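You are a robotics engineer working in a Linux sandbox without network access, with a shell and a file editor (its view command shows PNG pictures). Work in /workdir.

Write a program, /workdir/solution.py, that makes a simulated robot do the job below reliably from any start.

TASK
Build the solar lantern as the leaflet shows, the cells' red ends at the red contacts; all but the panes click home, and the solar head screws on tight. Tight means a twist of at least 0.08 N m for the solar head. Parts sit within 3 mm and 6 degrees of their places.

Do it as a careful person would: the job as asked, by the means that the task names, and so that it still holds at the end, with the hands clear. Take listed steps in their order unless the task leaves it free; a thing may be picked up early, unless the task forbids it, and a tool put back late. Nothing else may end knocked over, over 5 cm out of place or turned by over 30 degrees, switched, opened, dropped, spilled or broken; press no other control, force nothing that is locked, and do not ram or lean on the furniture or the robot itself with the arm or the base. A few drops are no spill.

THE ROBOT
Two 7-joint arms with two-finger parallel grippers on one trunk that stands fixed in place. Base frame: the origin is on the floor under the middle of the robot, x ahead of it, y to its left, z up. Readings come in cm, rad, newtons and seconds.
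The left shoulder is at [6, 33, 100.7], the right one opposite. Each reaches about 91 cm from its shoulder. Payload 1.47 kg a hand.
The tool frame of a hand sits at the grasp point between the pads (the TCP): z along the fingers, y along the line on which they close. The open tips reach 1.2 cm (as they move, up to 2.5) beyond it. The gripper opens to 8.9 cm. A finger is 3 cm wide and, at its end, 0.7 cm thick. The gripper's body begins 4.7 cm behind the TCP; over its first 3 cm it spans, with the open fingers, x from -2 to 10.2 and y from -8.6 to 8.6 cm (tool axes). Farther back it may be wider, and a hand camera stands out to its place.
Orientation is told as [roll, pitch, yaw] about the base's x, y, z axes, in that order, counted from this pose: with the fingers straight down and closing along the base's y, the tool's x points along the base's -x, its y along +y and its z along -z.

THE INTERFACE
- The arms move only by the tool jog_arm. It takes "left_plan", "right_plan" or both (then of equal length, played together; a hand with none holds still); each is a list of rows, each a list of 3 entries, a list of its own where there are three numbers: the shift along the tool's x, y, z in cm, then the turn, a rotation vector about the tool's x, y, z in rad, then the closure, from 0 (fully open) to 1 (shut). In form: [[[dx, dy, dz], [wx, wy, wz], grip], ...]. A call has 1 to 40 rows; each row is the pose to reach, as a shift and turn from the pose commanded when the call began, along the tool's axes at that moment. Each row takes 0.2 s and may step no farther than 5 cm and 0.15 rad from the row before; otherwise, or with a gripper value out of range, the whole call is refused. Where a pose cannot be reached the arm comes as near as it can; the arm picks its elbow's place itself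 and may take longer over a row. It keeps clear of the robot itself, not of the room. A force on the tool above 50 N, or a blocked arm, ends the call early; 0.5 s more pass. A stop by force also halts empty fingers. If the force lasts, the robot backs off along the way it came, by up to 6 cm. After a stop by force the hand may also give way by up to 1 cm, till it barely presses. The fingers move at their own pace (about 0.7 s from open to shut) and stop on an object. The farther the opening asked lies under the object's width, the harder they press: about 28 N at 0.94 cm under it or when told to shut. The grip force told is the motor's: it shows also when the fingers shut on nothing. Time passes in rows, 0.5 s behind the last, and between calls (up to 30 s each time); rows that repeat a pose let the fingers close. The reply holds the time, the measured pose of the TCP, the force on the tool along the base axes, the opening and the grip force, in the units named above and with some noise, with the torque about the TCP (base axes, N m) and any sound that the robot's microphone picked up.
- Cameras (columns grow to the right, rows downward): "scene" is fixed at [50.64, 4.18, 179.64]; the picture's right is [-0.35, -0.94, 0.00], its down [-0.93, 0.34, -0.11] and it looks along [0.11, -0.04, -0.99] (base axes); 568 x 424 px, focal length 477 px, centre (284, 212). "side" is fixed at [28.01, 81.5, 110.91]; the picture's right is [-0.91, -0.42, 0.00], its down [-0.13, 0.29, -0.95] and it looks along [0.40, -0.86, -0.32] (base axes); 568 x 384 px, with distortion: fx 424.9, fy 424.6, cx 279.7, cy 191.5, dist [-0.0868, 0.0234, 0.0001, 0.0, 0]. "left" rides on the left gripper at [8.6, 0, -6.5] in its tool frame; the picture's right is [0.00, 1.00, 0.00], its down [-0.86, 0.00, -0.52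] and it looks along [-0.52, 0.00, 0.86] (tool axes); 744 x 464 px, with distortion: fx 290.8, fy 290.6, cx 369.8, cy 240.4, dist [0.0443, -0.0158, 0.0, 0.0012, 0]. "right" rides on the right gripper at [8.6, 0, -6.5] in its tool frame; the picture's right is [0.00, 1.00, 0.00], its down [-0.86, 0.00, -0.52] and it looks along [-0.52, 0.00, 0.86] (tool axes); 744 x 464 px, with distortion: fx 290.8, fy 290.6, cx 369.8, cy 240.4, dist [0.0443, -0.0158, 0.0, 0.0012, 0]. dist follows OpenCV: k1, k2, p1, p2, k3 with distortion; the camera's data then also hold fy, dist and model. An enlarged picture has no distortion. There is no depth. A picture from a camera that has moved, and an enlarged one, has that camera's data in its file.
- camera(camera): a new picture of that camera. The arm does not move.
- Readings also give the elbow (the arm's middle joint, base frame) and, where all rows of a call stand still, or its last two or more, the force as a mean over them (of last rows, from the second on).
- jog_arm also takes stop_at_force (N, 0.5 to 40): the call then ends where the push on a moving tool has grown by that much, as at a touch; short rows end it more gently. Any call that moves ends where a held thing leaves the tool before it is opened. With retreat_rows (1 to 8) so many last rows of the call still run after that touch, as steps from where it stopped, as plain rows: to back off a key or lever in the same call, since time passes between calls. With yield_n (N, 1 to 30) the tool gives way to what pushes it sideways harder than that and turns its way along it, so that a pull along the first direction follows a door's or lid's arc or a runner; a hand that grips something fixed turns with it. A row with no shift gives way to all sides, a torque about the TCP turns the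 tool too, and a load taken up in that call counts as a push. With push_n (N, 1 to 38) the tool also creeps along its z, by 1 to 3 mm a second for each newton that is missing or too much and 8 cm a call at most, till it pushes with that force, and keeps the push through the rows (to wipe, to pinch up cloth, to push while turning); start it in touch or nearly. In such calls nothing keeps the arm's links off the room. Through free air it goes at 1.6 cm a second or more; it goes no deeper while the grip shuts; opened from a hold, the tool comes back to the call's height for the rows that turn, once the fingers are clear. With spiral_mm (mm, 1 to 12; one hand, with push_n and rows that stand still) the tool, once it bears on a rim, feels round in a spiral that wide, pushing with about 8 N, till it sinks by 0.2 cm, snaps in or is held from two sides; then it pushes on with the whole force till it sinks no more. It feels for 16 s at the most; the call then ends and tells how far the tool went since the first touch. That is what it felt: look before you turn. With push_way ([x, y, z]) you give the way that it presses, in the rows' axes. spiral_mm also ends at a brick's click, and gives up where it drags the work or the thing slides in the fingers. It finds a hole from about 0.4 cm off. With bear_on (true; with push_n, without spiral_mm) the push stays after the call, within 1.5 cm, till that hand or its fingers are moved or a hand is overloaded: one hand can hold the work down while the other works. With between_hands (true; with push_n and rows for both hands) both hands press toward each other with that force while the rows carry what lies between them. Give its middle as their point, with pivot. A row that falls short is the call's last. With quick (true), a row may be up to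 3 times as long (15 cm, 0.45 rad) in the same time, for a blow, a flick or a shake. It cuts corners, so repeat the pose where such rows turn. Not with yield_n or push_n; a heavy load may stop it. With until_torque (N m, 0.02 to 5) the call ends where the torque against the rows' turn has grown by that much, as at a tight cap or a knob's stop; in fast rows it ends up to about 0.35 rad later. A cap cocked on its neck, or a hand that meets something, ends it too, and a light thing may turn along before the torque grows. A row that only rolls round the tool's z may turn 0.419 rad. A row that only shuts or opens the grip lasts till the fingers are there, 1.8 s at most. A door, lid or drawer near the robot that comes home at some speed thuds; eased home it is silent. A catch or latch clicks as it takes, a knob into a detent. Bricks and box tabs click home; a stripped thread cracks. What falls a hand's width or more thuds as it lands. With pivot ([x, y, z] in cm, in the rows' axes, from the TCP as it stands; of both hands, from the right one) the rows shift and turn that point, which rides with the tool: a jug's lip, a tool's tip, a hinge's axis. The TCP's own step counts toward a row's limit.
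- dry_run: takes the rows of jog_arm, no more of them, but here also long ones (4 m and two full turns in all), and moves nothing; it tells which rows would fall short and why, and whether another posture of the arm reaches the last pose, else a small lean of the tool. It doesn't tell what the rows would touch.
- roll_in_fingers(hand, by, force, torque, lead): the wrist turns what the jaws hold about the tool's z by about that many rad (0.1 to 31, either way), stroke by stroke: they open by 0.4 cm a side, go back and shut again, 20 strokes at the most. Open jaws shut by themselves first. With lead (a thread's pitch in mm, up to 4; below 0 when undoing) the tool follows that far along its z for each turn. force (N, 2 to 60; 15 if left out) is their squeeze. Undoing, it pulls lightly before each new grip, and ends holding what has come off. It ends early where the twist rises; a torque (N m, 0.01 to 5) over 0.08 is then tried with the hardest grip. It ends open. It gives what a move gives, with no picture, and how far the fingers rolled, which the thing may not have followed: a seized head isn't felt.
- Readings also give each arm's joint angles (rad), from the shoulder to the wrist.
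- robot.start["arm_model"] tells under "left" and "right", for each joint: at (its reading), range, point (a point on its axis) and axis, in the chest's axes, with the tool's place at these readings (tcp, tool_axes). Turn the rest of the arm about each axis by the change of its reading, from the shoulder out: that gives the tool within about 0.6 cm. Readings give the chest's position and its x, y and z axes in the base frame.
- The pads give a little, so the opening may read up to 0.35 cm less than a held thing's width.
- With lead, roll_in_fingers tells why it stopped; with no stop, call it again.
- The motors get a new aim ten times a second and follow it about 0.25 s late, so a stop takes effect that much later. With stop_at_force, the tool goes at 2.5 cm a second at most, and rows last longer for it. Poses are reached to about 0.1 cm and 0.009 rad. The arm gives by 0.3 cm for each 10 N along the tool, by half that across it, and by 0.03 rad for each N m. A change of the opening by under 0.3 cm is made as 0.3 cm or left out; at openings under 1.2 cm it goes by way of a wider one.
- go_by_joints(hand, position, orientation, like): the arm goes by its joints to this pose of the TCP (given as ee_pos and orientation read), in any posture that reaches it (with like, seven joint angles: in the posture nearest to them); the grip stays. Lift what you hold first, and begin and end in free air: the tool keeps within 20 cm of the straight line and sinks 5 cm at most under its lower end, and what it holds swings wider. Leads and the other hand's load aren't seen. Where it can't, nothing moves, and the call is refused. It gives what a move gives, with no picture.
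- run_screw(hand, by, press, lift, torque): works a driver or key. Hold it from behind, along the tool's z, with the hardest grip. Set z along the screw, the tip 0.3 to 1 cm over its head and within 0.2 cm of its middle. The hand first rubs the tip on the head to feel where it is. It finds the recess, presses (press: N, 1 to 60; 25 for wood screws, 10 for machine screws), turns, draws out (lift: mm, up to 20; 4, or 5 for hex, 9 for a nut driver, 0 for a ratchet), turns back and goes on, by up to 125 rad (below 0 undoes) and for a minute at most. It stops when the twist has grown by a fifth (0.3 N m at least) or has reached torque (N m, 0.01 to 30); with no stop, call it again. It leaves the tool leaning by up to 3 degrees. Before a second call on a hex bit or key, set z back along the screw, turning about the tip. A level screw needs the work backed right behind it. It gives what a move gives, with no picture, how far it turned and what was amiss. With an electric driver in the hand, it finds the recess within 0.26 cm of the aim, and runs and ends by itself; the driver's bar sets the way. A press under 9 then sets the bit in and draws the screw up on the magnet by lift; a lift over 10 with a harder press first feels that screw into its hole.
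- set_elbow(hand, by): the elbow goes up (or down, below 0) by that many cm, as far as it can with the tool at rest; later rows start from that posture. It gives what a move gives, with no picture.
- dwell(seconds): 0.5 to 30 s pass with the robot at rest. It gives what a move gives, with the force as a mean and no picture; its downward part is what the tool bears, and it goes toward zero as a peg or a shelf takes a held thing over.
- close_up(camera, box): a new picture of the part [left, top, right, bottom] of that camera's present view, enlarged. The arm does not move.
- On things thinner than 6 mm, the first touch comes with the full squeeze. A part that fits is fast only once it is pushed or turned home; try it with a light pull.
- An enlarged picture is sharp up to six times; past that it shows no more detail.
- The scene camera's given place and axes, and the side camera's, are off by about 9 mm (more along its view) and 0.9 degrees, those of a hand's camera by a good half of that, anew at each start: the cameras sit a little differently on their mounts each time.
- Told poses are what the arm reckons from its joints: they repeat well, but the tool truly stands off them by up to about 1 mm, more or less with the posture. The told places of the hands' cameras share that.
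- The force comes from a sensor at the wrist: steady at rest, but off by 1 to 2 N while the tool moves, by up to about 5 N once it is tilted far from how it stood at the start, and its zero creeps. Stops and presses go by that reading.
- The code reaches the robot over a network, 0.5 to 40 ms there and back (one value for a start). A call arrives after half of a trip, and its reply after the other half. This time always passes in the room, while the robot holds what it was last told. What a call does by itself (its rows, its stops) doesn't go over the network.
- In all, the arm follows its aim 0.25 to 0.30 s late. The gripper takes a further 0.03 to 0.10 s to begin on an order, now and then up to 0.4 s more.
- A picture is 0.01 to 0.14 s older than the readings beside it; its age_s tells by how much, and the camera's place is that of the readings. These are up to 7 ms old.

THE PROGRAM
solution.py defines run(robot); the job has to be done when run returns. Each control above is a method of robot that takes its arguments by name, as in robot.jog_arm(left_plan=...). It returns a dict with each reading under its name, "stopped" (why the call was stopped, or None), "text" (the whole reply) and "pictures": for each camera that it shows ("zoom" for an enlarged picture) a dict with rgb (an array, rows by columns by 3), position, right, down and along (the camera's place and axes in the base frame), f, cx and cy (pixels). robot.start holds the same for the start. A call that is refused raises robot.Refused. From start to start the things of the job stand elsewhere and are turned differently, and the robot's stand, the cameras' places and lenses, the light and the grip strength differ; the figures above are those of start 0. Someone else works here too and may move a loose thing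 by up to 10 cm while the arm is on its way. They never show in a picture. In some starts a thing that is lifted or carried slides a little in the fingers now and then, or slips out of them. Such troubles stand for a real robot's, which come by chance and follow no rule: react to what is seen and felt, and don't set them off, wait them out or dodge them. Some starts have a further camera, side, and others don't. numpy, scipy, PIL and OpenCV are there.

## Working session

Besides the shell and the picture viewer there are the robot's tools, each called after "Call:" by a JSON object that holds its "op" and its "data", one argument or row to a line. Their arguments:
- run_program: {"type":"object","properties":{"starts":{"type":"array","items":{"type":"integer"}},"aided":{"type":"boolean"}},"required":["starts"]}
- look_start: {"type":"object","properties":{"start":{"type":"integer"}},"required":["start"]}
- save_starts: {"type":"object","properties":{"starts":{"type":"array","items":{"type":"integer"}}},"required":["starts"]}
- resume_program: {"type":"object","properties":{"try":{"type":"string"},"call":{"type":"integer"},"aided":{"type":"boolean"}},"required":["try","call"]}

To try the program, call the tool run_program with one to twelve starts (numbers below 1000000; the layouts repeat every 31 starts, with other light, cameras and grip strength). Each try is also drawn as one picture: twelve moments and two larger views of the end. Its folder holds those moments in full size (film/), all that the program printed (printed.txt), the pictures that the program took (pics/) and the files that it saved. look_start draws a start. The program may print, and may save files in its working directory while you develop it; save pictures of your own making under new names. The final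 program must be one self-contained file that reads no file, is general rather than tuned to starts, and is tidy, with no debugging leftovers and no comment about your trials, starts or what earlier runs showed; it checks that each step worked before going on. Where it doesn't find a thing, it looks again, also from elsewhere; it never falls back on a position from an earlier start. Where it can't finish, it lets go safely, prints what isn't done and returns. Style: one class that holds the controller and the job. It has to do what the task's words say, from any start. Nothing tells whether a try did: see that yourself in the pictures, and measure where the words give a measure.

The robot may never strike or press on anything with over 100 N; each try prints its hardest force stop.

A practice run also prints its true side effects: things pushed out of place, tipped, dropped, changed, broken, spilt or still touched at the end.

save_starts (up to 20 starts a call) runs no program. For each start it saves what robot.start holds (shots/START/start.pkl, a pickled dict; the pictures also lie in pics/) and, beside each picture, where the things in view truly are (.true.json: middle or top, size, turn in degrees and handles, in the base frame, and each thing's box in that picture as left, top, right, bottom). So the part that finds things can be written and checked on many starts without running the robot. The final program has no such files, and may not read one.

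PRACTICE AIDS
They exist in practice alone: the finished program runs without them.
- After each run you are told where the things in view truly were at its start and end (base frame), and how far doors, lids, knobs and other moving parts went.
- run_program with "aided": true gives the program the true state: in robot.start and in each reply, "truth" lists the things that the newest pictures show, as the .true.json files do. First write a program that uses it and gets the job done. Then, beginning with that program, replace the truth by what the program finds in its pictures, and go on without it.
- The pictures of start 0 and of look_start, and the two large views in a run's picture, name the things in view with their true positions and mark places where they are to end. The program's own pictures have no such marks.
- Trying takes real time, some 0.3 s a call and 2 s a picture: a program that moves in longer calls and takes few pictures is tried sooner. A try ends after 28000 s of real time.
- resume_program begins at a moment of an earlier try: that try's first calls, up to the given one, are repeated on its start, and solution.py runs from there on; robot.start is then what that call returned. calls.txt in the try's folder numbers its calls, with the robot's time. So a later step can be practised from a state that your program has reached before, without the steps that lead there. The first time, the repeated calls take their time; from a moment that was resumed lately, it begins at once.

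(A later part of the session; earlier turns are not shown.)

```bash
cd /workdir && cat src/e_plan.py src/b_models.py src/b_robot.py
```

```text
    # -------------------------------------------------------------- planning

    def strain(self, hand, pose, rise, opening, obstacles):
        """How awkward it is to come straight down to a pose from that high; infinite where it is out of reach or blocked."""
        cost = 6 * lean(pose) ** 2 + 0.01 * abs(pose[1, 3] - self.shoulder(hand)[1])
        boxes = pose @ hand_boxes(opening)
        if bounds(boxes)[0][:, 2].min() < self.table - 0.2 or clearance(boxes, obstacles, 0.2) < 0.12:
            return math.inf
        for height in (0, rise):
            angles = self.posture(hand, shift(z=height) @ pose)
            gap = -1 if angles is None else clearance(self.body(hand, angles, opening)[1], obstacles)
            if gap < 0.12:
                return math.inf
            cost += 0.6 * max(0, 1.2 - gap) + 2 * max(0, 0.9 - angles[3]) + 0.03 * angles[6] ** 2 + 2 * max(0, abs(angles[6]) - 2.6)
        return cost

    def plan(self, thing, pose, targets, seated, known=None):
        """The easiest hand and grip that take a thing from a pose to one of the targets: its seats, or places on the table.

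        known keeps the strains that have been worked out for this thing in the present scene.
        """
        kind, members, best, known = thing.kind, self.carried_by(thing), None, {} if known is None else known
        passed = [other for other in self.lantern() if other.kind.name in PASSED.get(kind.name, ())]
        lift, under = (max(kind.lead, HOVER), passed) if self.in_lantern(thing, pose) else (HOVER, [thing.home] * (kind is CELL))
        around = {(hand, placing): self.obstacles(hand, members + (passed * seated if placing else under))
                  for hand in HANDS for placing in (False, True)}
        held = thing is self.load and pose is thing.pose

        def strain(hand, tool, rise, opening, placing):
            key = hand, (tool.round(1) + 0.0).tobytes(), rise, opening
            if key not in known:
                known[key] = self.strain(hand, tool, rise, min(opening, WIDEST), around[hand, placing])
            return known[key]

        def least_cost(choice):
            return choice[1].cost + 6 * lean(pose @ choice[0]) ** 2

        choices = [(inverse(thing.grip), thing.hold)] if held else sorted(grips(kind, pose, self.table), key=least_cost)
        for (grip, hold), hand in itertools.product(choices, [self.active] if held else HANDS):
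            bound = best.cost if best else math.inf
            if least_cost((grip, hold)) > bound:
                break
            lead, tilt, drop = (kind.lead, hold.tilt, hold.drop) if seated else (HOVER, 0.85, 0)
            options = [target for target in targets if lean(target @ grip) < tilt + 0.06]
            first, slack = min(((hold.cost + strain(hand, pose @ grip, lift, hold.width + slack, False) + 0.6 / slack, slack)
                                for slack in (1.4, 0.7) if options and not held), default=(0, 0))
            for target in options if first < bound else ():
                cost = first + strain(hand, shift(z=drop) @ target @ grip, lead - drop, hold.width + RELEASE, True) + 0.1 * (hand != self.active)
                if cost < (best.cost if best else math.inf):
                    best = SimpleNamespace(cost=cost, thing=thing, hand=hand, grip=grip, hold=hold, slack=slack, lift=lift, target=target)
        return best

    def first_plan(self, things, seats):
        """A plan that takes one of the things straight to the first of the seats (lists of poses) for which there is one."""
        return next((plan for poses in seats for thing in things if (plan := self.plan(thing, thing.pose, poses, True))), None)

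    def seats(self, kind, seat):
        """The poses, all alike to look at, in which a part fills its seat."""
        count = 1 if kind is CELL else kind.turns or 16
        ends = [UPRIGHT, shift(z=10.2) @ turn(y=PI)] if kind is PANE else [UPRIGHT]
        return [self.base.pose @ seat @ end @ turn(z=2 * PI * k / count) for end in ends for k in range(count)]

    def table_spots(self):
        """A grid of spots on the table, how far each is from the front edge, and how far from each shoulder."""
        spots = np.mgrid[30:80:1.0, -32:41:1.0].reshape(2, -1).T
        inland = (spots - self.front[:2, 3]) @ self.front[:2, 0]
        return spots, inland, {hand: np.linalg.norm(spots - self.shoulder(hand)[:2], axis=1) for hand in HANDS}

    def building_site(self):
        """Poses for the base that both arms reach from above, and the small parts that lie in the way there."""
        small = [thing for thing in self.things if thing.kind in (COVER, CANDLE, HEAD) and thing.seat is None]
        fixed = np.array(self.room + self.boxes([*small, *self.lantern()]))
        tall = [box for box in fixed if bounds(box)[1][2] > self.table + 8]
        spots, inland, reach = self.table_spots()
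        away = np.linalg.norm(spots - self.base.pose[:2, 3], axis=1)
        awkward = np.maximum(reach['right'] - 60, 0) + np.maximum(reach['left'] - 65, 0)
        if awkward[away.argmin()] < 2:
            return [], []
        cost = (awkward + 0.03 * away + 0.25 * np.maximum(14 - inland, 0) + 0.25 * np.maximum(14 - distance_from(tall, spots), 0) +
                sum(1.5 * (distance_from([thing.pose @ thing.kind.box], spots) < 8.5) for thing in small))
        yaw = heading(self.base.pose)
        for k in np.argsort(np.where(inland > 8.5, cost, np.inf))[:600]:
            poses = [shift(*spots[k], self.table) @ turn(z=yaw - wrap(yaw, PI / 2) + n * PI / 2) for n in range(4)]
            outline = poses[0][None] @ BASE.box
            if clearance(outline, fixed) > 1.2:
                return poses, [thing for thing in small if clearance(outline, thing.pose[None] @ thing.kind.box) < 1.2]
        return [], []

    def free_places(self, thing, keep_clear=()):
        """Lists of poses in which a thing may be laid aside, one list for each spot, the roomiest and handiest first."""
        lie = resting(thing.kind, thing.kind.rests[0])
        radius = np.linalg.norm(carry(lie, thing.kind.model.corners)[:, :2], axis=1).max()
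        boxes = [*self.room, *self.boxes([thing]), *keep_clear]
        spots, inland, reach = self.table_spots()
        gap = distance_from(boxes, spots) - radius
        tall = distance_from([box for box in boxes if bounds(box)[1][2] > self.table + 8], spots)
        cost = (0.03 * np.linalg.norm(spots - thing.pose[:2, 3], axis=1) + 0.5 * np.maximum(3 - gap, 0) + 0.2 * np.maximum(13 - tall, 0) +
                0.2 * np.maximum(radius + 4 - inland, 0) + 0.3 * np.maximum(np.minimum(*reach.values()) - 62, 0))
        cost[(gap < 0.8) | (inland < radius + 1.5)] = np.inf
        for _ in range(15):
            k = cost.argmin()
            if cost[k] == np.inf:
                return
            cost[np.linalg.norm(spots - spots[k], axis=1) < 4] = np.inf
            yield [shift(*spots[k], self.table) @ turn(z=n * PI / 4) @ lie for n in range(8)]

    def detour(self, thing, seats=None, keep_clear=()):
        """A plan that lays a thing aside; with seats, so that it can go into one of them from there. None if there is none."""
        known = {}
        for poses in self.free_places(thing, keep_clear):
            if seats is None and thing.kind is CANDLE:
                poses = [pose for pose in poses if pose[0, 2] < -0.5]
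            plans = [plan for pose in poses if (plan := self.plan(thing, thing.pose, [pose], False, known))]
            for plan in plans if seats is not None else ():
                onward = self.plan(thing, plan.target, seats, True, known)
                plan.cost += 3 * onward.cost if onward else math.inf
            if any(plan.cost < math.inf for plan in plans):
                return min(plans, key=lambda plan: plan.cost)
        return None


# ------------------------------------------------------------------ the parts

DECK = 3.6
UPRIGHT = np.eye(4)
LYING = turn(y=PI / 2)


def base_model():
    """The base: its foot on z = 0, the red contacts on +x."""
    solids = [block([(6.4, 6.4, 0), (6.4, 6.4, 0.78), (5.68, 5.68, 1.24)]), box(3.83, 3.83, 0, 1.6)]
    for k in range(4):
        solids += [carry(turn(z=k * PI / 2), wall) for wall in (box(0.885, 4.05, 0, DECK, 4.715), box(0.225, 5.6, 0, DECK, 5.375))]
    for side in (1, -1):
        solids.append(box(0.205, 3.83, 1.6, 3.27, side * 3.625))
        for bay in (1.6, -1.6):
            solids.append(box(0.36, 0.66, 1.6, 2.8, side * 2.98, bay))
            solids += [box(0.19, 0.15, 1.6, 2.32, side * 2.1, bay + y) for y in (0.9, -0.9)]
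    return wire_model(solids)


def post_model():
    """A tenon, and on it a core with four ribs that leave grooves for the panes."""
    solids = [block([(0.36, 0.36, 0), (0.5, 0.5, 0.25), (0.5, 0.5, 1.6)]),
              block([(0.4, 0.4, 1.6), (0.4, 0.4, 11.78), (0.28, 0.28, 12.1)])]
    solids += [block([(0.295, 0.295, 1.6), (0.295, 0.295, 11.77), (0.16, 0.16, 12.09)], x, y)
               for x in (0.505, -0.505) for y in (0.505, -0.505)]
    return wire_model(solids)


def pane_model():
    """Dark bars in a clear sheet."""
    bars = [box(3.68, 0.17, low, high) for low, high in ((0.3, 0.8), (4.95, 5.25), (9.4, 9.9))] + [box(0.15, 0.17, 0.8, 9.4)]
    return wire_model(bars, clear=[block([(3.84, 0.15, 0), (4.1, 0.15, 0.26), (4.1, 0.15, 9.94), (3.84, 0.15, 10.2)])])


def fixture_model(half_x, half_y, height, slots, slot_size):
    """A wooden block with slots in its top."""
    return wire_model([box(half_x, half_y, 0, height)], [closed(block([(*slot_size, height + 0.002)], *slot[:2, 3])) for slot in slots])


def pinch(z, width, ways, deep, tilt, y=0.0, first=0.0, cost=0.0, floor=0.25, drop=0.0):
    """A way to hold a part: the point between the pads and the part's width there.

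    It can be taken in so many directions round its z, from the first on. The tips go deep past that point, but keep
    floor over the table. At the seat the tool may lean by tilt, and it lets go drop over it.
    """
    return SimpleNamespace(point=(0, y, z), width=width, angles=first + np.arange(ways) * 2 * PI / ways, deep=deep, tilt=tilt,
                           cost=cost, floor=floor, drop=drop)


def describe(name, model, colour, turns, marks=(), rests=(UPRIGHT,), slots=(), **handling):
    """A kind of thing.

    It looks the same after so many turns about its z (0: it is round). marks are a colour and the solid that has it;
    rests are the ways that it lies on a table, the usual one first. A fixture holds parts in its slots. A part has
    pinches; it waits lead over its seat, and bears snap over it before it clicks home.
    """
    return SimpleNamespace(name=name, model=model, colour=colour, turns=turns, rests=rests, slots=slots,
                           box=cuboid(*np.c_[model.corners.min(0), model.corners.max(0)]),
                           marks=[(mark, planes_of(solid)) for mark, solid in marks], **handling)


BY_FACES = pinch(8.7, 0.34, 2, 1.4, 0.45)
BY_EDGES = [pinch(z, 8.2, 2, 0.22, 1.6, first=PI / 2, cost=5, floor=-0.08, drop=4.0) for z in (1.0, 5.1, 9.2)]
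BASE = describe('base', base_model(), 'dark', 4, [('other', box(3.8, 3.8, 0, 4))],
                pinches=[pinch(2.9, 1.77, 2, 1.0, 0.8, y) for y in (4.715, -4.715)])
CELL = describe('cell', wire_model([lathe([(0.65, -2.5), (0.7, -2.45), (0.7, 2.35), (0.65, 2.4)])], lines=[closed(lathe([(0.702, 1.2)]))]),
                'green', 0, [('red', box(1, 1, 1.2, 3))], [LYING], pinches=[pinch(0, 1.4, 2, 0.42, 0.1)], lead=2.8, snap=0.5)
COVER = describe('battery cover', wire_model([block([(3.65, 3.65, 0), (3.75, 3.75, 0.1), (3.75, 3.75, 0.3)]),
                                              lathe([(1.1, 0.3), (1.1, 1.75), (0.95, 1.9)])]), 'white', 4,
                 pinches=[pinch(1.2, 2.2, 16, 0.65, 0.3)], lead=1.4, snap=0.25)
CANDLE = describe('candle', wire_model([lathe([(1.7, 0), (1.7, 4.8), (1.5, 5.0)]), lathe([(0.19, 5.0), (0.55, 5.7), (0.1, 7.1)])]),
                  'white', 0, [('warm', box(1, 1, 5.05, 8))], [LYING, UPRIGHT],
                  pinches=[pinch(3.0, 3.4, 32, 1.4, 0.85)] + [pinch(z, 3.4, 32, 0.7, 0.85, cost=3) for z in (1.2, 3.8)], lead=2.5, snap=1.0)
POST = describe('post', post_model(), 'dark', 4, rests=[LYING], lead=2.3, snap=0.7,
                pinches=[pinch(z, 1.6, 4, 1.2, 0.85, cost=10.6 - z) for z in (10.6, 8.0, 5.5, 3.0)] +
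                [pinch(12.0, 1.6, 4, 0.5, 0.85, cost=8), pinch(0.3, 1.0, 4, 0.5, -1, cost=9)])
PANE = describe('pane', pane_model(), 'dark', 2, rests=[turn(x=PI / 2)], pinches=[BY_FACES, *BY_EDGES], lead=11.3, snap=0)
ROOF = describe('roof', wire_model([block([(6, 6, 0), (6, 6, 1.25), (2.3, 2.3, 3.8)]), lathe([(2, 3.8), (2, 5.83), (1.85, 6)])]),
                'dark', 4, pinches=[pinch(5.0, 4.0, 12, 0.9, 0.2)], lead=1.9, snap=0.6)
HEAD = describe('solar head', wire_model([lathe([(2.7, 0), (2.7, 2), (2.5, 2.2)])]), 'warm', 0, [('blue', lathe([(1.9, 1.5), (1.9, 3)]))],
                pinches=[pinch(1.2, 5.4, 16, 0.85, 0.0)], lead=2.7, snap=0.9)
REST = describe('cell rest', wire_model([box(3.6, 4.2, 0, 0.8)]), 'warm', 2, [('any', box(2.8, 3.1, 0, 1))])
POST_SLOTS = [shift(x, 0, 0.6) for x in (-7.2, -2.4, 2.4, 7.2)]
PANE_SLOTS = [shift(0, y, 0.5) for y in (-6.6, -2.2, 2.2, 6.6)]
HOLDER = describe('post holder', fixture_model(10, 2.8, 2.2, POST_SLOTS, (0.57, 0.57)), 'warm', 2, slots=POST_SLOTS, holds=POST)
RACK = describe('pane rack', fixture_model(5.45, 8.91, 2.57, PANE_SLOTS, (4.24, 0.22)), 'warm', 2, slots=PANE_SLOTS, holds=PANE)

PASSED = {'cell': ('base', 'cell'), 'candle': ('battery cover',), 'solar head': ('roof',)}
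STEPS = [(CELL, [shift(0, y, 2.3) @ LYING for y in (1.6, -1.6)]),
         (COVER, [shift(z=3.28)]),
         (CANDLE, [shift(z=3.58)]),
         (POST, [turn(z=k * PI / 2) @ shift(4.6, 4.6, 2.0) for k in range(4)]),
         (PANE, [turn(z=k * PI / 2) @ shift(0, 4.6, DECK) for k in range(4)]),
         (ROOF, [shift(z=13.1)]),
         (HEAD, [shift(z=17.9)])]


# ------------------------------------------------------------------ the hand

HANDS = ('left', 'right')
OTHER = {'left': 'right', 'right': 'left'}
DOWN = np.diag([-1.0, 1.0, -1.0, 1.0])
MOUNT = shift(8.64, 0, -6.5) @ turn(y=-0.5434) @ turn(z=PI / 2)
PARK = {hand: shift(42, y, 105) @ turn(z=PI) @ DOWN for hand, y in zip(HANDS, (36, -32))}
WORKSPACE = ((28, -55), (98, 52))
TILTS = (0, 0.1, -0.1, 0.2, -0.2, 0.3, -0.3, 0.45, -0.45, 0.6, -0.6, 0.785, -0.785)
WIDEST = 8.88
HOVER = 4.0
RELEASE = 0.6
ATTEMPTS = 6
NUDGED = (0.6, 0.6, 0.08, 0.003, 0.003, 0.06)
TURNED = (1.0, 1.0, 0.05, 0.002, 0.002, 0.45)


def tip_depth(opening):
    """How far the finger tips reach beyond the TCP."""
    return math.sqrt(5.5 ** 2 - (opening / 2 - 0.9) ** 2) - 2.955


def finger_solids(opening, margin):
    """The fingers as the hand's camera sees them."""
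    tip, inner = tip_depth(opening), opening / 2
    solids = []
    for side in (1, -1):
        solids += [box(1.6 + margin, 0.36 + margin / 2, tip - 4.0, tip + margin, 0, side * (inner + 0.36 + margin / 2)),
                   box(0.8 + margin, 0.35 + margin, tip - 4.0, tip - 0.8 + margin, 0, side * (inner + 1.05)),
                   box(1.5 + margin, 1.5 + margin, tip - 8.0, tip - 3.9 + margin, 0, side * (inner + 1.5))]
    return solids


@functools.lru_cache(64)
def hand_boxes(opening):
    """Boxes round the fingers, their links, the gripper's body, its camera and the last joint."""
    tip, inner = tip_depth(opening), opening / 2
    fingers = [cuboid((-half, half), (side * inner, side * (inner + thick)), (tip - far, tip - near)) for side in (1, -1)
               for half, thick, near, far in ((1.6, 0.72, 0, 4), (0.8, 1.4, 0.8, 4), (1.5, 2.4, 3.7, 5.2), (1.5, 3.5, 5.2, 6.4),
                                              (1.5, 4.4, 6.4, 10))]
    return np.array(fingers + [cuboid((-2.4, 2.9), (-5, 5), (-12, -4.6)), cuboid((-5.5, 0), (-3.5, 3.5), (-12, -8.2)),
                               cuboid((7, 10.8), (-1.5, 1.5), (-10, -6.2)), cuboid((2.9, 8), (-1, 1), (-14, -8.5)),
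                               cuboid((-4.7, 4.7), (-4.7, 6.2), (-30, -12))])


def limb(start, end, axis, sideways):
    """A box round a link of the arm, which reaches sideways along its joint's axis."""
    along = unit(end - start - axis * (axis @ (end - start)))
    frame = shift(*start)
    frame[:3, :3] = np.c_[along, axis, np.cross(along, axis)]
    return frame @ cuboid((-4.5, np.linalg.norm(end - start) + 4.5), (-sideways, 5), (-4.5, 4.5))


def grips(kind, pose, table):
    """The tool's poses, in the part's frame, that hold a part which lies so; each with its pinch."""
    down = -pose[2, :3]
    for hold in kind.pinches:
        for angle, tilt in itertools.product(hold.angles, TILTS[:1] if hold.drop else TILTS):
            closing = turn(z=angle)[:3, 1]
            slope = abs(closing @ down)
            room = carry(pose, hold.point)[2] - table - hold.floor - slope * (hold.width / 2 + 1.1) * (not hold.drop)
            room = room if kind in (POST, PANE, CANDLE) else min(room, hold.deep)
            if slope < 0.4 and room > 0.2:
                along, deep = unit(down - closing * (closing @ down)), min(hold.deep, room)
                frame = shift(*hold.point)
                frame[:3, :3] = np.c_[np.cross(closing, along), closing, along]
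                share = min(1.0, room / (deep * math.cos(tilt) + 1.6 * abs(math.sin(tilt))))
                yield frame @ turn(y=tilt) @ shift(1.6 * (1 - share) * np.sign(tilt), 0, share * deep - tip_depth(hold.width)), hold
```

Call:
{"op": "run_program", "data": {
  "starts": [111,124,122,116,109,126,114,112,123,125]
}}

```text
start 111: the program ran to its end; ended at 987 s after 440 calls; force stops 0; side effects: none; picture: runs/031_start111/film.png
truly, at the start (base frame, cm): lantern base middle [75.6, -1.6, 75.8], turned -131.0 degrees; lantern pane middle [67.6, -18.5, 79.6], turned 8.0 degrees; lantern pane middle [68.2, -22.9, 79.6], turned 8.0 degrees; lantern pane middle [68.8, -27.2, 79.6], turned 8.0 degrees; lantern pane middle [69.4, -31.6, 79.6], turned 8.0 degrees; rechargeable cell middle [61.5, 17.8, 75.2], turned -69.0 degrees; rechargeable cell middle [65.4, 19.3, 75.2], turned -69.0 degrees; battery cover middle [56.7, -5.0, 74.9], turned -65.0 degrees; electric candle middle [69.3, -41.9, 75.7], turned -69.0 degrees; corner post middle [55.0, -22.4, 80.6], turned -84.0 degrees; corner post middle [55.5, -27.2, 80.6], turned -84.0 degrees; corner post middle [56.1, -32.0, 80.6], turned -84.0 degrees; corner post middle [56.6, -36.8, 80.6], turned -84.0 degrees; lantern roof middle [79.2, 17.0, 77.0], turned -159.0 degrees; solar head middle [58.4, 30.0, 75.1], turned 158.0 degrees; post holder middle [55.8, -29.6, 75.1], turned -84.0 degrees
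truly, at the end (base frame, cm): lantern base middle [59.4, -5.0, 75.8], turned 158.0 degrees; lantern pane middle [63.7, -6.7, 82.7], turned 69.0 degrees; lantern pane middle [57.7, -9.2, 82.7], turned -22.0 degrees; lantern pane middle [61.0, -0.7, 82.7], turned -22.0 degrees; lantern pane middle [55.1, -3.3, 82.7], turned 68.0 degrees; rechargeable cell middle [58.8, -6.5, 76.3], turned 158.0 degrees; rechargeable cell middle [60.0, -3.5, 76.3], turned 158.0 degrees; battery cover middle [59.4, -5.0, 78.2], turned -112.0 degrees; electric candle middle [59.4, -5.0, 81.1], turned 158.0 degrees; corner post middle [61.9, -10.9, 82.1], turned -112.0 degrees; corner post middle [65.4, -2.4, 82.1], turned -112.0 degrees; corner post middle [53.4, -7.5, 82.1], turned -111.0 degrees; corner post middle [56.9, 1.0, 82.1], turned -111.0 degrees; lantern roof middle [59.4, -5.0, 90.1], turned 158.0 degrees; solar head middle [59.4, -5.0, 93.0], turned -78.0 degrees; post holder middle [55.8, -29.6, 75.1], turned -84.0 degrees
The lantern is built.

start 124: the program ran to its end; ended at 919 s after 408 calls; force stops 0; side effects: none; picture: runs/031_start124/film.png
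truly, at the start (base frame, cm): lantern base middle [79.0, -4.8, 75.8], turned 166.0 degrees; lantern pane middle [69.2, -22.8, 79.6], turned -2.0 degrees; lantern pane middle [69.0, -27.2, 79.6], turned -2.0 degrees; lantern pane middle [68.9, -31.6, 79.6], turned -2.0 degrees; lantern pane middle [68.7, -36.0, 79.6], turned -2.0 degrees; rechargeable cell middle [68.7, 20.9, 75.2], turned -86.0 degrees; rechargeable cell middle [72.9, 21.2, 75.2], turned -86.0 degrees; battery cover middle [64.4, 8.8, 74.9], turned -57.0 degrees; electric candle middle [80.0, -19.0, 75.7], turned 23.0 degrees; corner post middle [55.4, -11.8, 80.6], turned -88.0 degrees; corner post middle [55.6, -16.6, 80.6], turned -88.0 degrees; corner post middle [55.7, -21.4, 80.6], turned -88.0 degrees; corner post middle [55.9, -26.2, 80.6], turned -88.0 degrees; lantern roof middle [75.7, 34.8, 77.0], turned -89.0 degrees; solar head middle [58.3, 39.4, 75.1], turned 155.0 degrees; pane holder middle [69.0, -29.2, 75.2], turned -92.0 degrees
truly, at the end (base frame, cm): lantern base middle [59.1, -1.2, 75.8], turned -109.0 degrees; lantern pane middle [63.5, -2.8, 82.7], turned 71.0 degrees; lantern pane middle [57.7, -5.5, 82.7], turned -19.0 degrees; lantern pane middle [60.7, 3.1, 82.7], turned -19.0 degrees; lantern pane middle [54.8, 0.2, 82.7], turned 71.0 degrees; rechargeable cell middle [57.6, -0.7, 76.3], turned -109.0 degrees; rechargeable cell middle [60.7, -1.7, 76.3], turned -109.0 degrees; battery cover middle [59.1, -1.2, 78.2], turned -109.0 degrees; electric candle middle [59.1, -1.2, 81.1], turned -164.0 degrees; corner post middle [62.0, -7.0, 82.1], turned 161.0 degrees; corner post middle [65.0, 1.6, 82.1], turned 161.0 degrees; corner post middle [53.3, -4.0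, 82.1], turned -109.0 degrees; corner post middle [56.3, 4.7, 82.1], turned -110.0 degrees; lantern roof middle [59.1, -1.2, 90.1], turned -109.0 degrees; solar head middle [59.1, -1.2, 93.0], turned -68.0 degrees; post holder middle [55.6, -19.0, 75.1], turned -88.0 degrees
The lantern is built.

start 122: the program ran to its end; ended at 897 s after 393 calls; force stops 0; side effects: none; picture: runs/031_start122/film.png
truly, at the start (base frame, cm): lantern base middle [79.4, 3.8, 75.8], turned -61.0 degrees; lantern pane middle [73.1, -24.0, 79.6], turned 6.0 degrees; lantern pane middle [73.6, -28.4, 79.6], turned 6.0 degrees; lantern pane middle [74.0, -32.8, 79.6], turned 6.0 degrees; lantern pane middle [74.4, -37.1, 79.6], turned 6.0 degrees; rechargeable cell middle [60.3, 13.2, 75.2], turned -99.0 degrees; rechargeable cell middle [64.4, 12.6, 75.2], turned -99.0 degrees; battery cover middle [62.6, -1.4, 74.9], turned -111.0 degrees; electric candle middle [79.6, -14.8, 75.7], turned -61.0 degrees; corner post middle [62.5, -19.0, 80.6], turned -96.0 degrees; corner post middle [62.1, -23.8, 80.6], turned -96.0 degrees; corner post middle [61.6, -28.6, 80.6], turned -96.0 degrees; corner post middle [61.1, -33.4, 80.6], turned -96.0 degrees; lantern roof middle [73.5, 28.9, 77.0], turned -70.0 degrees; solar head middle [59.0, 33.3, 75.1], turned -176.0 degrees; cell rest middle [62.4, 12.9, 74.4], turned -99.0 degrees
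truly, at the end (base frame, cm): lantern base middle [63.8, 0.0, 75.8], turned -14.0 degrees; lantern pane middle [68.3, -1.1, 82.7], turned 76.0 degrees; lantern pane middle [62.7, -4.5, 82.7], turned -14.0 degrees; lantern pane middle [64.9, 4.4, 82.7], turned -14.0 degrees; lantern pane middle [59.4, 1.0, 82.7], turned 76.0 degrees; rechargeable cell middle [63.4, -1.6, 76.3], turned -14.0 degrees; rechargeable cell middle [64.2, 1.5, 76.3], turned -14.0 degrees; battery cover middle [63.8, 0.0, 78.2], turned -104.0 degrees; electric candle middle [63.8, 0.0, 81.1], turned 42.0 degrees; corner post middle [67.1, -5.6, 82.1], turned 166.0 degrees; corner post middle [69.4, 3.3, 82.1], turned 166.0 degrees; corner post middle [58.2, -3.3, 82.1], turned -103.0 degrees; corner post middle [60.5, 5.6, 82.1], turned -104.0 degrees; lantern roof middle [63.8, 0.0, 90.1], turned -104.0 degrees; solar head middle [63.8, 0.0, 93.0], turned -25.0 degrees; post holder middle [61.8, -26.2, 75.1], turned -96.0 degrees
The lantern is built.

start 116: the program ran to its end; ended at 1155 s after 572 calls; force stops 0; side effects: ln head on the floor; picture: runs/031_start116/film.png
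truly, at the start (base frame, cm): lantern base middle [69.0, 0.4, 75.8], turned 106.0 degrees; lantern pane middle [70.1, -28.3, 79.6], turned 5.0 degrees; lantern pane middle [70.5, -32.6, 79.6], turned 5.0 degrees; lantern pane middle [70.9, -37.0, 79.6], turned 5.0 degrees; lantern pane middle [71.3, -41.4, 79.6], turned 5.0 degrees; rechargeable cell middle [51.1, 13.6, 75.2], turned -122.0 degrees; rechargeable cell middle [54.7, 11.4, 75.2], turned -122.0 degrees; battery cover middle [53.8, -7.3, 74.9], turned -168.0 degrees; electric candle middle [76.5, -16.2, 75.7], turned -143.0 degrees; corner post middle [57.9, -21.1, 80.6], turned -93.0 degrees; corner post middle [57.7, -25.9, 80.6], turned -93.0 degrees; corner post middle [57.4, -30.7, 80.6], turned -93.0 degrees; corner post middle [57.2, -35.5, 80.6], turned -93.0 degrees; lantern roof middle [84.4, 17.7, 77.0], turned 5.0 degrees; solar head middle [68.5, 28.1, 75.1], turned 31.0 degrees; cell rest middle [52.9, 12.5, 74.4], turned -122.0 degrees
truly, at the end (base frame, cm): lantern base middle [58.1, -3.8, 75.8], turned 90.0 degrees; lantern pane middle [62.7, -3.8, 82.7], turned 90.0 degrees; lantern pane middle [58.0, 0.8, 82.7], turned 0.0 degrees; lantern pane middle [58.1, -8.4, 82.7], turned 0.0 degrees; lantern pane middle [53.5, -3.7, 82.7], turned 90.0 degrees; rechargeable cell middle [59.7, -3.8, 76.3], turned 90.0 degrees; rechargeable cell middle [56.5, -3.8, 76.3], turned 90.0 degrees; battery cover middle [58.1, -3.8, 78.2], turned 180.0 degrees; electric candle middle [58.1, -3.8, 81.1], turned -123.0 degrees; corner post middle [62.7, 0.8, 82.1], turned 179.0 degrees; corner post middle [62.7, -8.4, 82.1], turned -90.0 degrees; corner post middle [53.5, 0.8, 82.1], turned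 -90.0 degrees; corner post middle [53.5, -8.4, 82.1], turned -90.0 degrees; lantern roof middle [58.1, -3.8, 90.1], turned 0.0 degrees; solar head middle [25.9, 9.1, 1.4], turned 143.0 degrees; post holder middle [57.5, -28.3, 75.1], turned -93.0 degrees
Stopped: the solar head is not to be seen. Not built in: solar head.

start 109: the program ran to its end; ended at 930 s after 423 calls; force stops 0; side effects: none; picture: runs/031_start109/film.png
truly, at the start (base frame, cm): lantern base middle [71.0, -6.0, 75.8], turned -90.0 degrees; lantern pane middle [73.3, -27.0, 79.6], turned 10.0 degrees; lantern pane middle [74.1, -31.3, 79.6], turned 10.0 degrees; lantern pane middle [74.8, -35.6, 79.6], turned 10.0 degrees; lantern pane middle [75.6, -40.0, 79.6], turned 10.0 degrees; rechargeable cell middle [57.0, 7.0, 75.2], turned -86.0 degrees; rechargeable cell middle [61.2, 7.3, 75.2], turned -86.0 degrees; battery cover middle [57.3, -10.2, 74.9], turned 144.0 degrees; electric candle middle [80.5, -17.9, 75.7], turned -97.0 degrees; corner post middle [61.7, -26.9, 80.6], turned -98.0 degrees; corner post middle [61.1, -31.7, 80.6], turned -98.0 degrees; corner post middle [60.4, -36.4, 80.6], turned -98.0 degrees; corner post middle [59.7, -41.2, 80.6], turned -98.0 degrees; lantern roof middle [75.1, 23.8, 77.0], turned 149.0 degrees; solar head middle [74.8, 8.5, 75.1], turned 140.0 degrees; cell rest middle [59.1, 7.1, 74.4], turned -86.0 degrees
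truly, at the end (base frame, cm): lantern base middle [59.1, -4.9, 75.8], turned 170.0 degrees; lantern pane middle [63.7, -5.7, 82.7], turned 80.0 degrees; lantern pane middle [58.4, -9.5, 82.7], turned -10.0 degrees; lantern pane middle [59.9, -0.4, 82.7], turned -10.0 degrees; lantern pane middle [54.6, -4.2, 82.7], turned 80.0 degrees; rechargeable cell middle [59.4, -3.3, 76.3], turned 170.0 degrees; rechargeable cell middle [58.8, -6.5, 76.3], turned 169.0 degrees; battery cover middle [59.1, -4.9, 78.2], turned 170.0 degrees; electric candle middle [59.1, -4.9, 81.1], turned -67.0 degrees; corner post middle [62.8, -10.3, 82.1], turned -100.0 degrees; corner post middle [64.5, -1.2, 82.1], turned -100.0 degrees; corner post middle [53.8, -8.6, 82.1], turned -101.0 degrees; corner post middle [55.5, 0.4, 82.1], turned -101.0 degrees; lantern roof middle [59.1, -4.9, 90.1], turned 79.0 degrees; solar head middle [59.1, -4.9, 93.0], turned -81.0 degrees; post holder middle [60.7, -34.1, 75.1], turned -98.0 degrees
The lantern is built.

start 126: the program ran to its end; ended at 882 s after 393 calls; force stops 0; side effects: none; picture: runs/031_start126/film.png
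truly, at the start (base frame, cm): lantern base middle [69.4, -10.1, 75.8], turned -92.0 degrees; lantern pane middle [68.7, -31.6, 79.6], turned 34.0 degrees; lantern pane middle [71.2, -35.2, 79.6], turned 34.0 degrees; lantern pane middle [73.7, -38.8, 79.6], turned 34.0 degrees; lantern pane middle [76.2, -42.5, 79.6], turned 34.0 degrees; rechargeable cell middle [55.6, 5.4, 75.2], turned -80.0 degrees; rechargeable cell middle [59.7, 6.1, 75.2], turned -80.0 degrees; battery cover middle [56.0, -5.5, 74.9], turned 141.0 degrees; electric candle middle [83.1, -13.2, 75.7], turned 156.0 degrees; corner post middle [55.9, -28.8, 80.6], turned -88.0 degrees; corner post middle [56.1, -33.6, 80.6], turned -88.0 degrees; corner post middle [56.3, -38.4, 80.6], turned -88.0 degrees; corner post middle [56.5, -43.2, 80.6], turned -88.0 degrees; lantern roof middle [72.1, 7.6, 77.0], turned 9.0 degrees; solar head middle [60.5, 21.8, 75.1], turned 0.0 degrees; post holder middle [56.2, -36.0, 75.1], turned -88.0 degrees
truly, at the end (base frame, cm): lantern base middle [58.9, -6.9, 75.8], turned 170.0 degrees; lantern pane middle [63.5, -7.7, 82.7], turned 80.0 degrees; lantern pane middle [58.2, -11.5, 82.7], turned -10.0 degrees; lantern pane middle [59.7, -2.3, 82.7], turned -9.0 degrees; lantern pane middle [54.4, -6.2, 82.7], turned 80.0 degrees; rechargeable cell middle [59.2, -5.3, 76.3], turned 170.0 degrees; rechargeable cell middle [58.6, -8.5, 76.3], turned 170.0 degrees; battery cover middle [58.9, -6.9, 78.2], turned 170.0 degrees; electric candle middle [58.9, -6.9, 81.1], turned -55.0 degrees; corner post middle [62.7, -12.2, 82.1], turned -100.0 degrees; corner post middle [64.2, -3.1, 82.1], turned -99.0 degrees; corner post middle [53.6, -10.7, 82.1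], turned -100.0 degrees; corner post middle [55.2, -1.6, 82.1], turned -100.0 degrees; lantern roof middle [58.9, -6.9, 90.1], turned -9.0 degrees; solar head middle [58.9, -6.9, 93.0], turned 130.0 degrees; post holder middle [56.2, -36.0, 75.1], turned -88.0 degrees
The lantern is built.

start 114: the program ran to its end; ended at 891 s after 394 calls; force stops 0; side effects: none; picture: runs/031_start114/film.png
truly, at the start (base frame, cm): lantern base middle [73.8, 0.3, 75.8], turned -99.0 degrees; lantern pane middle [66.8, -22.6, 79.6], turned 9.0 degrees; lantern pane middle [67.5, -27.0, 79.6], turned 9.0 degrees; lantern pane middle [68.2, -31.3, 79.6], turned 9.0 degrees; lantern pane middle [68.9, -35.6, 79.6], turned 9.0 degrees; rechargeable cell middle [57.1, 14.0, 75.2], turned -100.0 degrees; rechargeable cell middle [61.2, 13.2, 75.2], turned -100.0 degrees; battery cover middle [57.3, -10.8, 74.9], turned -169.0 degrees; electric candle middle [81.6, -14.0, 75.7], turned -96.0 degrees; corner post middle [56.2, -20.4, 80.6], turned -93.0 degrees; corner post middle [55.9, -25.2, 80.6], turned -93.0 degrees; corner post middle [55.7, -30.0, 80.6], turned -93.0 degrees; corner post middle [55.4, -34.8, 80.6], turned -93.0 degrees; lantern roof middle [74.5, 20.0, 77.0], turned -153.0 degrees; solar head middle [57.7, 27.6, 75.1], turned -7.0 degrees; post holder middle [55.8, -27.6, 75.1], turned -93.0 degrees
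truly, at the end (base frame, cm): lantern base middle [59.0, -4.7, 75.8], turned 161.0 degrees; lantern pane middle [63.4, -6.2, 82.7], turned 71.0 degrees; lantern pane middle [60.5, -0.3, 82.7], turned -19.0 degrees; lantern pane middle [57.5, -9.1, 82.7], turned -19.0 degrees; lantern pane middle [54.7, -3.2, 82.7], turned 71.0 degrees; rechargeable cell middle [59.6, -3.2, 76.3], turned 161.0 degrees; rechargeable cell middle [58.5, -6.3, 76.3], turned 161.0 degrees; battery cover middle [59.0, -4.7, 78.2], turned 161.0 degrees; electric candle middle [59.0, -4.7, 81.1], turned 173.0 degrees; corner post middle [64.9, -1.9, 82.1], turned 161.0 degrees; corner post middle [61.9, -10.6, 82.1], turned -109.0 degrees; corner post middle [53.2, -7.6, 82.1], turned -109.0 degrees; corner post middle [56.2, 1.1, 82.1], turned -109.0 degrees; lantern roof middle [59.0, -4.7, 90.1], turned 161.0 degrees; solar head middle [59.0, -4.7, 93.0], turned 134.0 degrees; post holder middle [55.8, -27.6, 75.1], turned -93.0 degrees
The lantern is built.

start 112: the program ran to its end; ended at 871 s after 385 calls; force stops 0; side effects: none; picture: runs/031_start112/film.png
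truly, at the start (base frame, cm): lantern base middle [74.4, -0.3, 75.8], turned 82.0 degrees; lantern pane middle [67.5, -16.9, 79.6], turned -18.0 degrees; lantern pane middle [66.1, -21.1, 79.6], turned -18.0 degrees; lantern pane middle [64.7, -25.2, 79.6], turned -18.0 degrees; lantern pane middle [63.4, -29.4, 79.6], turned -18.0 degrees; rechargeable cell middle [50.9, 9.0, 75.2], turned -90.0 degrees; rechargeable cell middle [55.1, 9.0, 75.2], turned -90.0 degrees; battery cover middle [57.5, -6.2, 74.9], turned -166.0 degrees; electric candle middle [57.3, 0.0, 75.7], turned -41.0 degrees; corner post middle [49.8, -26.5, 80.6], turned -80.0 degrees; corner post middle [50.6, -31.3, 80.6], turned -80.0 degrees; corner post middle [51.4, -36.0, 80.6], turned -80.0 degrees; corner post middle [52.2, -40.7, 80.6], turned -80.0 degrees; lantern roof middle [67.7, 24.0, 77.0], turned -39.0 degrees; solar head middle [52.2, 19.1, 75.1], turned 53.0 degrees; cell rest middle [53.0, 9.0, 74.4], turned -90.0 degrees
truly, at the end (base frame, cm): lantern base middle [57.9, -2.7, 75.8], turned -15.0 degrees; lantern pane middle [62.4, -3.9, 82.7], turned 75.0 degrees; lantern pane middle [56.7, -7.2, 82.7], turned -15.0 degrees; lantern pane middle [59.1, 1.7, 82.7], turned -15.0 degrees; lantern pane middle [53.4, -1.6, 82.7], turned 75.0 degrees; rechargeable cell middle [58.3, -1.2, 76.3], turned -15.0 degrees; rechargeable cell middle [57.4, -4.3, 76.3], turned -15.0 degrees; battery cover middle [57.9, -2.7, 78.2], turned -105.0 degrees; electric candle middle [57.9, -2.7, 81.1], turned 93.0 degrees; corner post middle [61.1, -8.4, 82.1], turned -105.0 degrees; corner post middle [63.5, 0.5, 82.1], turned -105.0 degrees; corner post middle [52.2, -6.0, 82.1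], turned -105.0 degrees; corner post middle [54.6, 2.9, 82.1], turned -105.0 degrees; lantern roof middle [57.9, -2.7, 90.1], turned -105.0 degrees; solar head middle [57.9, -2.7, 93.0], turned -172.0 degrees; post holder middle [51.0, -33.6, 75.1], turned -80.0 degrees
The lantern is built.

start 123: the program ran to its end; ended at 883 s after 392 calls; force stops 0; side effects: none; picture: runs/031_start123/film.png
truly, at the start (base frame, cm): lantern base middle [68.5, -0.9, 75.8], turned -86.0 degrees; lantern pane middle [60.2, -18.7, 79.6], turned -13.0 degrees; lantern pane middle [59.1, -22.9, 79.6], turned -13.0 degrees; lantern pane middle [58.1, -27.2, 79.6], turned -13.0 degrees; lantern pane middle [57.1, -31.5, 79.6], turned -13.0 degrees; rechargeable cell middle [47.0, 9.8, 75.2], turned -105.0 degrees; rechargeable cell middle [51.1, 8.7, 75.2], turned -105.0 degrees; battery cover middle [52.5, -3.5, 74.9], turned 0.0 degrees; electric candle middle [50.4, -40.0, 75.7], turned 5.0 degrees; corner post middle [44.8, -16.0, 80.6], turned -90.0 degrees; corner post middle [44.8, -20.8, 80.6], turned -90.0 degrees; corner post middle [44.9, -25.6, 80.6], turned -90.0 degrees; corner post middle [44.9, -30.4, 80.6], turned -90.0 degrees; lantern roof middle [65.9, 17.7, 77.0], turned 54.0 degrees; solar head middle [51.2, 33.7, 75.1], turned -11.0 degrees; cell rest middle [49.0, 9.3, 74.4], turned -105.0 degrees
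truly, at the end (base frame, cm): lantern base middle [57.2, -2.8, 75.8], turned -112.0 degrees; lantern pane middle [61.5, -4.6, 82.7], turned 68.0 degrees; lantern pane middle [58.9, 1.4, 82.7], turned -22.0 degrees; lantern pane middle [55.4, -7.1, 82.7], turned -22.0 degrees; lantern pane middle [52.9, -1.2, 82.7], turned 68.0 degrees; rechargeable cell middle [58.7, -3.4, 76.3], turned -112.0 degrees; rechargeable cell middle [55.7, -2.2, 76.3], turned -112.0 degrees; battery cover middle [57.2, -2.8, 78.2], turned -22.0 degrees; electric candle middle [57.2, -2.8, 81.1], turned -111.0 degrees; corner post middle [63.2, -0.3, 82.1], turned 157.0 degrees; corner post middle [59.7, -8.8, 82.1], turned 157.0 degrees; corner post middle [54.7, 3.2, 82.1], turned -113.0 degrees; corner post middle [51.2, -5.3, 82.1], turned -112.0 degrees; lantern roof middle [57.2, -2.8, 90.1], turned -22.0 degrees; solar head middle [57.2, -2.8, 93.0], turned 101.0 degrees; post holder middle [44.8, -23.2, 75.1], turned -90.0 degrees
The lantern is built.

start 125: the program ran to its end; ended at 984 s after 444 calls; force stops 0; side effects: none; picture: runs/031_start125/film.png
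truly, at the start (base frame, cm): lantern base middle [68.5, 2.8, 75.8], turned -153.0 degrees; lantern pane middle [63.6, -23.9, 79.6], turned -7.0 degrees; lantern pane middle [63.0, -28.2, 79.6], turned -7.0 degrees; lantern pane middle [62.5, -32.6, 79.6], turned -7.0 degrees; lantern pane middle [62.0, -37.0, 79.6], turned -7.0 degrees; rechargeable cell middle [56.2, 21.7, 75.2], turned -113.0 degrees; rechargeable cell middle [60.0, 20.0, 75.2], turned -113.0 degrees; battery cover middle [53.7, 5.0, 74.9], turned 92.0 degrees; electric candle middle [70.2, -15.8, 75.7], turned -18.0 degrees; corner post middle [50.5, -12.7, 80.6], turned -94.0 degrees; corner post middle [50.2, -17.5, 80.6], turned -94.0 degrees; corner post middle [49.9, -22.3, 80.6], turned -94.0 degrees; corner post middle [49.6, -27.1, 80.6], turned -94.0 degrees; lantern roof middle [73.0, 23.0, 77.0], turned 71.0 degrees; solar head middle [59.0, 37.3, 75.1], turned 74.0 degrees; post holder middle [50.0, -19.9, 75.1], turned -94.0 degrees
truly, at the end (base frame, cm): lantern base middle [55.9, 0.2, 75.8], turned 166.0 degrees; lantern pane middle [60.4, -1.0, 82.7], turned 76.0 degrees; lantern pane middle [57.0, 4.7, 82.7], turned -14.0 degrees; lantern pane middle [54.8, -4.2, 82.7], turned -14.0 degrees; lantern pane middle [51.5, 1.2, 82.7], turned 76.0 degrees; rechargeable cell middle [56.3, 1.7, 76.3], turned 166.0 degrees; rechargeable cell middle [55.5, -1.4, 76.3], turned 166.0 degrees; battery cover middle [55.9, 0.2, 78.2], turned 76.0 degrees; electric candle middle [55.9, 0.2, 81.1], turned -47.0 degrees; corner post middle [61.5, 3.5, 82.1], turned 166.0 degrees; corner post middle [59.3, -5.4, 82.1], turned 166.0 degrees; corner post middle [50.3, -3.2, 82.1], turned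 166.0 degrees; corner post middle [52.6, 5.8, 82.1], turned -104.0 degrees; lantern roof middle [55.9, 0.2, 90.1], turned -14.0 degrees; solar head middle [55.9, 0.2, 93.0], turned -150.0 degrees; post holder middle [50.0, -19.9, 75.1], turned -93.0 degrees
The lantern is built.
```

```bash
cd /workdir; cat ev.sh lg.sh; ./ev.sh 031; grep -h TABLE runs/031_*/log.txt
```

```text
#!/bin/bash
# ev.sh RUN: events of all starts of a batch
for d in /workdir/runs/$(printf %03d $1)_start*; do echo "== ${d##*start}"; awk '/^PICK/{p=$2" "$3} /MISHAP|seek f/{sub(/MISHAP [0-9.]* /,""); print "  ["p"]" substr($0,1,130)} /spiral [a-z]* \[/{s=s" "$2} /^  touch/{t++} END{print "  touches",t,"spirals",s}' $d/log.txt | uniq | head -${N:-12}; done
#!/bin/bash
# lg.sh RUN START [pattern]
d=$(ls -d /workdir/runs/$(printf %03d $1)_start$2)
grep -v "^    " $d/log.txt | cut -c1-${W:-200}
== 63
  touches 1 spirals 
    TABLE -0.4 73.84 [-0.17  0.19 -0.66  0.08  0.18  0.48] [-0.02 -0.32  0.21 -1.31 -0.08 -0.19] [71.   -6.02 73.84]
    TABLE -0.1 73.91 [ 0.13  0.03  0.08 -0.7  -0.2  -0.43] [ 0.49 -0.41  0.01 -0.01  0.17  0.  ] [75.57 -1.62 73.91]
    TABLE 0.38 73.91 [-0.14 -0.32  0.62  0.03 -0.18 -0.01] [ 0.5  -0.15 -0.89 -0.86  0.27  0.29] [74.53 -0.3  73.91]
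    TABLE 0.08 73.86 [-0.26 -0.23 -0.44  0.4  -0.39  0.16] [ 0.08  0.09 -0.7  -0.46  0.47 -0.23] [73.84  0.33 73.86]
    TABLE -0.18 73.87 [-0.02 -0.22  0.71 -0.49 -0.21  0.65] [-0.18  0.08  1.39 -0.81  0.33  0.41] [69.2   0.4  73.87]
    TABLE 0.35 73.96 [-0.29 -0.25  0.28 -0.63  0.34  0.26] [ 0.48  0.23  0.18 -0.87  0.06  0.48] [79.62  3.76 73.96]
    TABLE -0.32 73.61 [-0.27 -0.35 -1.37 -1.16  0.17  0.17] [-0.34 -1.14 -0.03 -0.71 -0.69  0.59] [68.49 -1.04 73.61]
    TABLE -0.1 73.87 [ 0.48 -0.29 -0.36 -0.55 -0.45 -0.41] [-0.23 -0.19  0.24  0.42  0.    0.13] [79.1  -4.86 73.87]
    TABLE -0.2 73.91 [-0.14 -0.27 -0.07 -0.89 -0.43 -0.08] [-0.13  0.67  0.16 -0.97  0.02  0.4 ] [68.51  2.86 73.91]
    TABLE -0.23 73.99 [-0.28 -0.79  0.09 -0.45 -0.32  0.25] [ 0.01  0.15 -0.26 -0.4  -0.13 -0.05] [ 69.35 -10.21  73.99]
```

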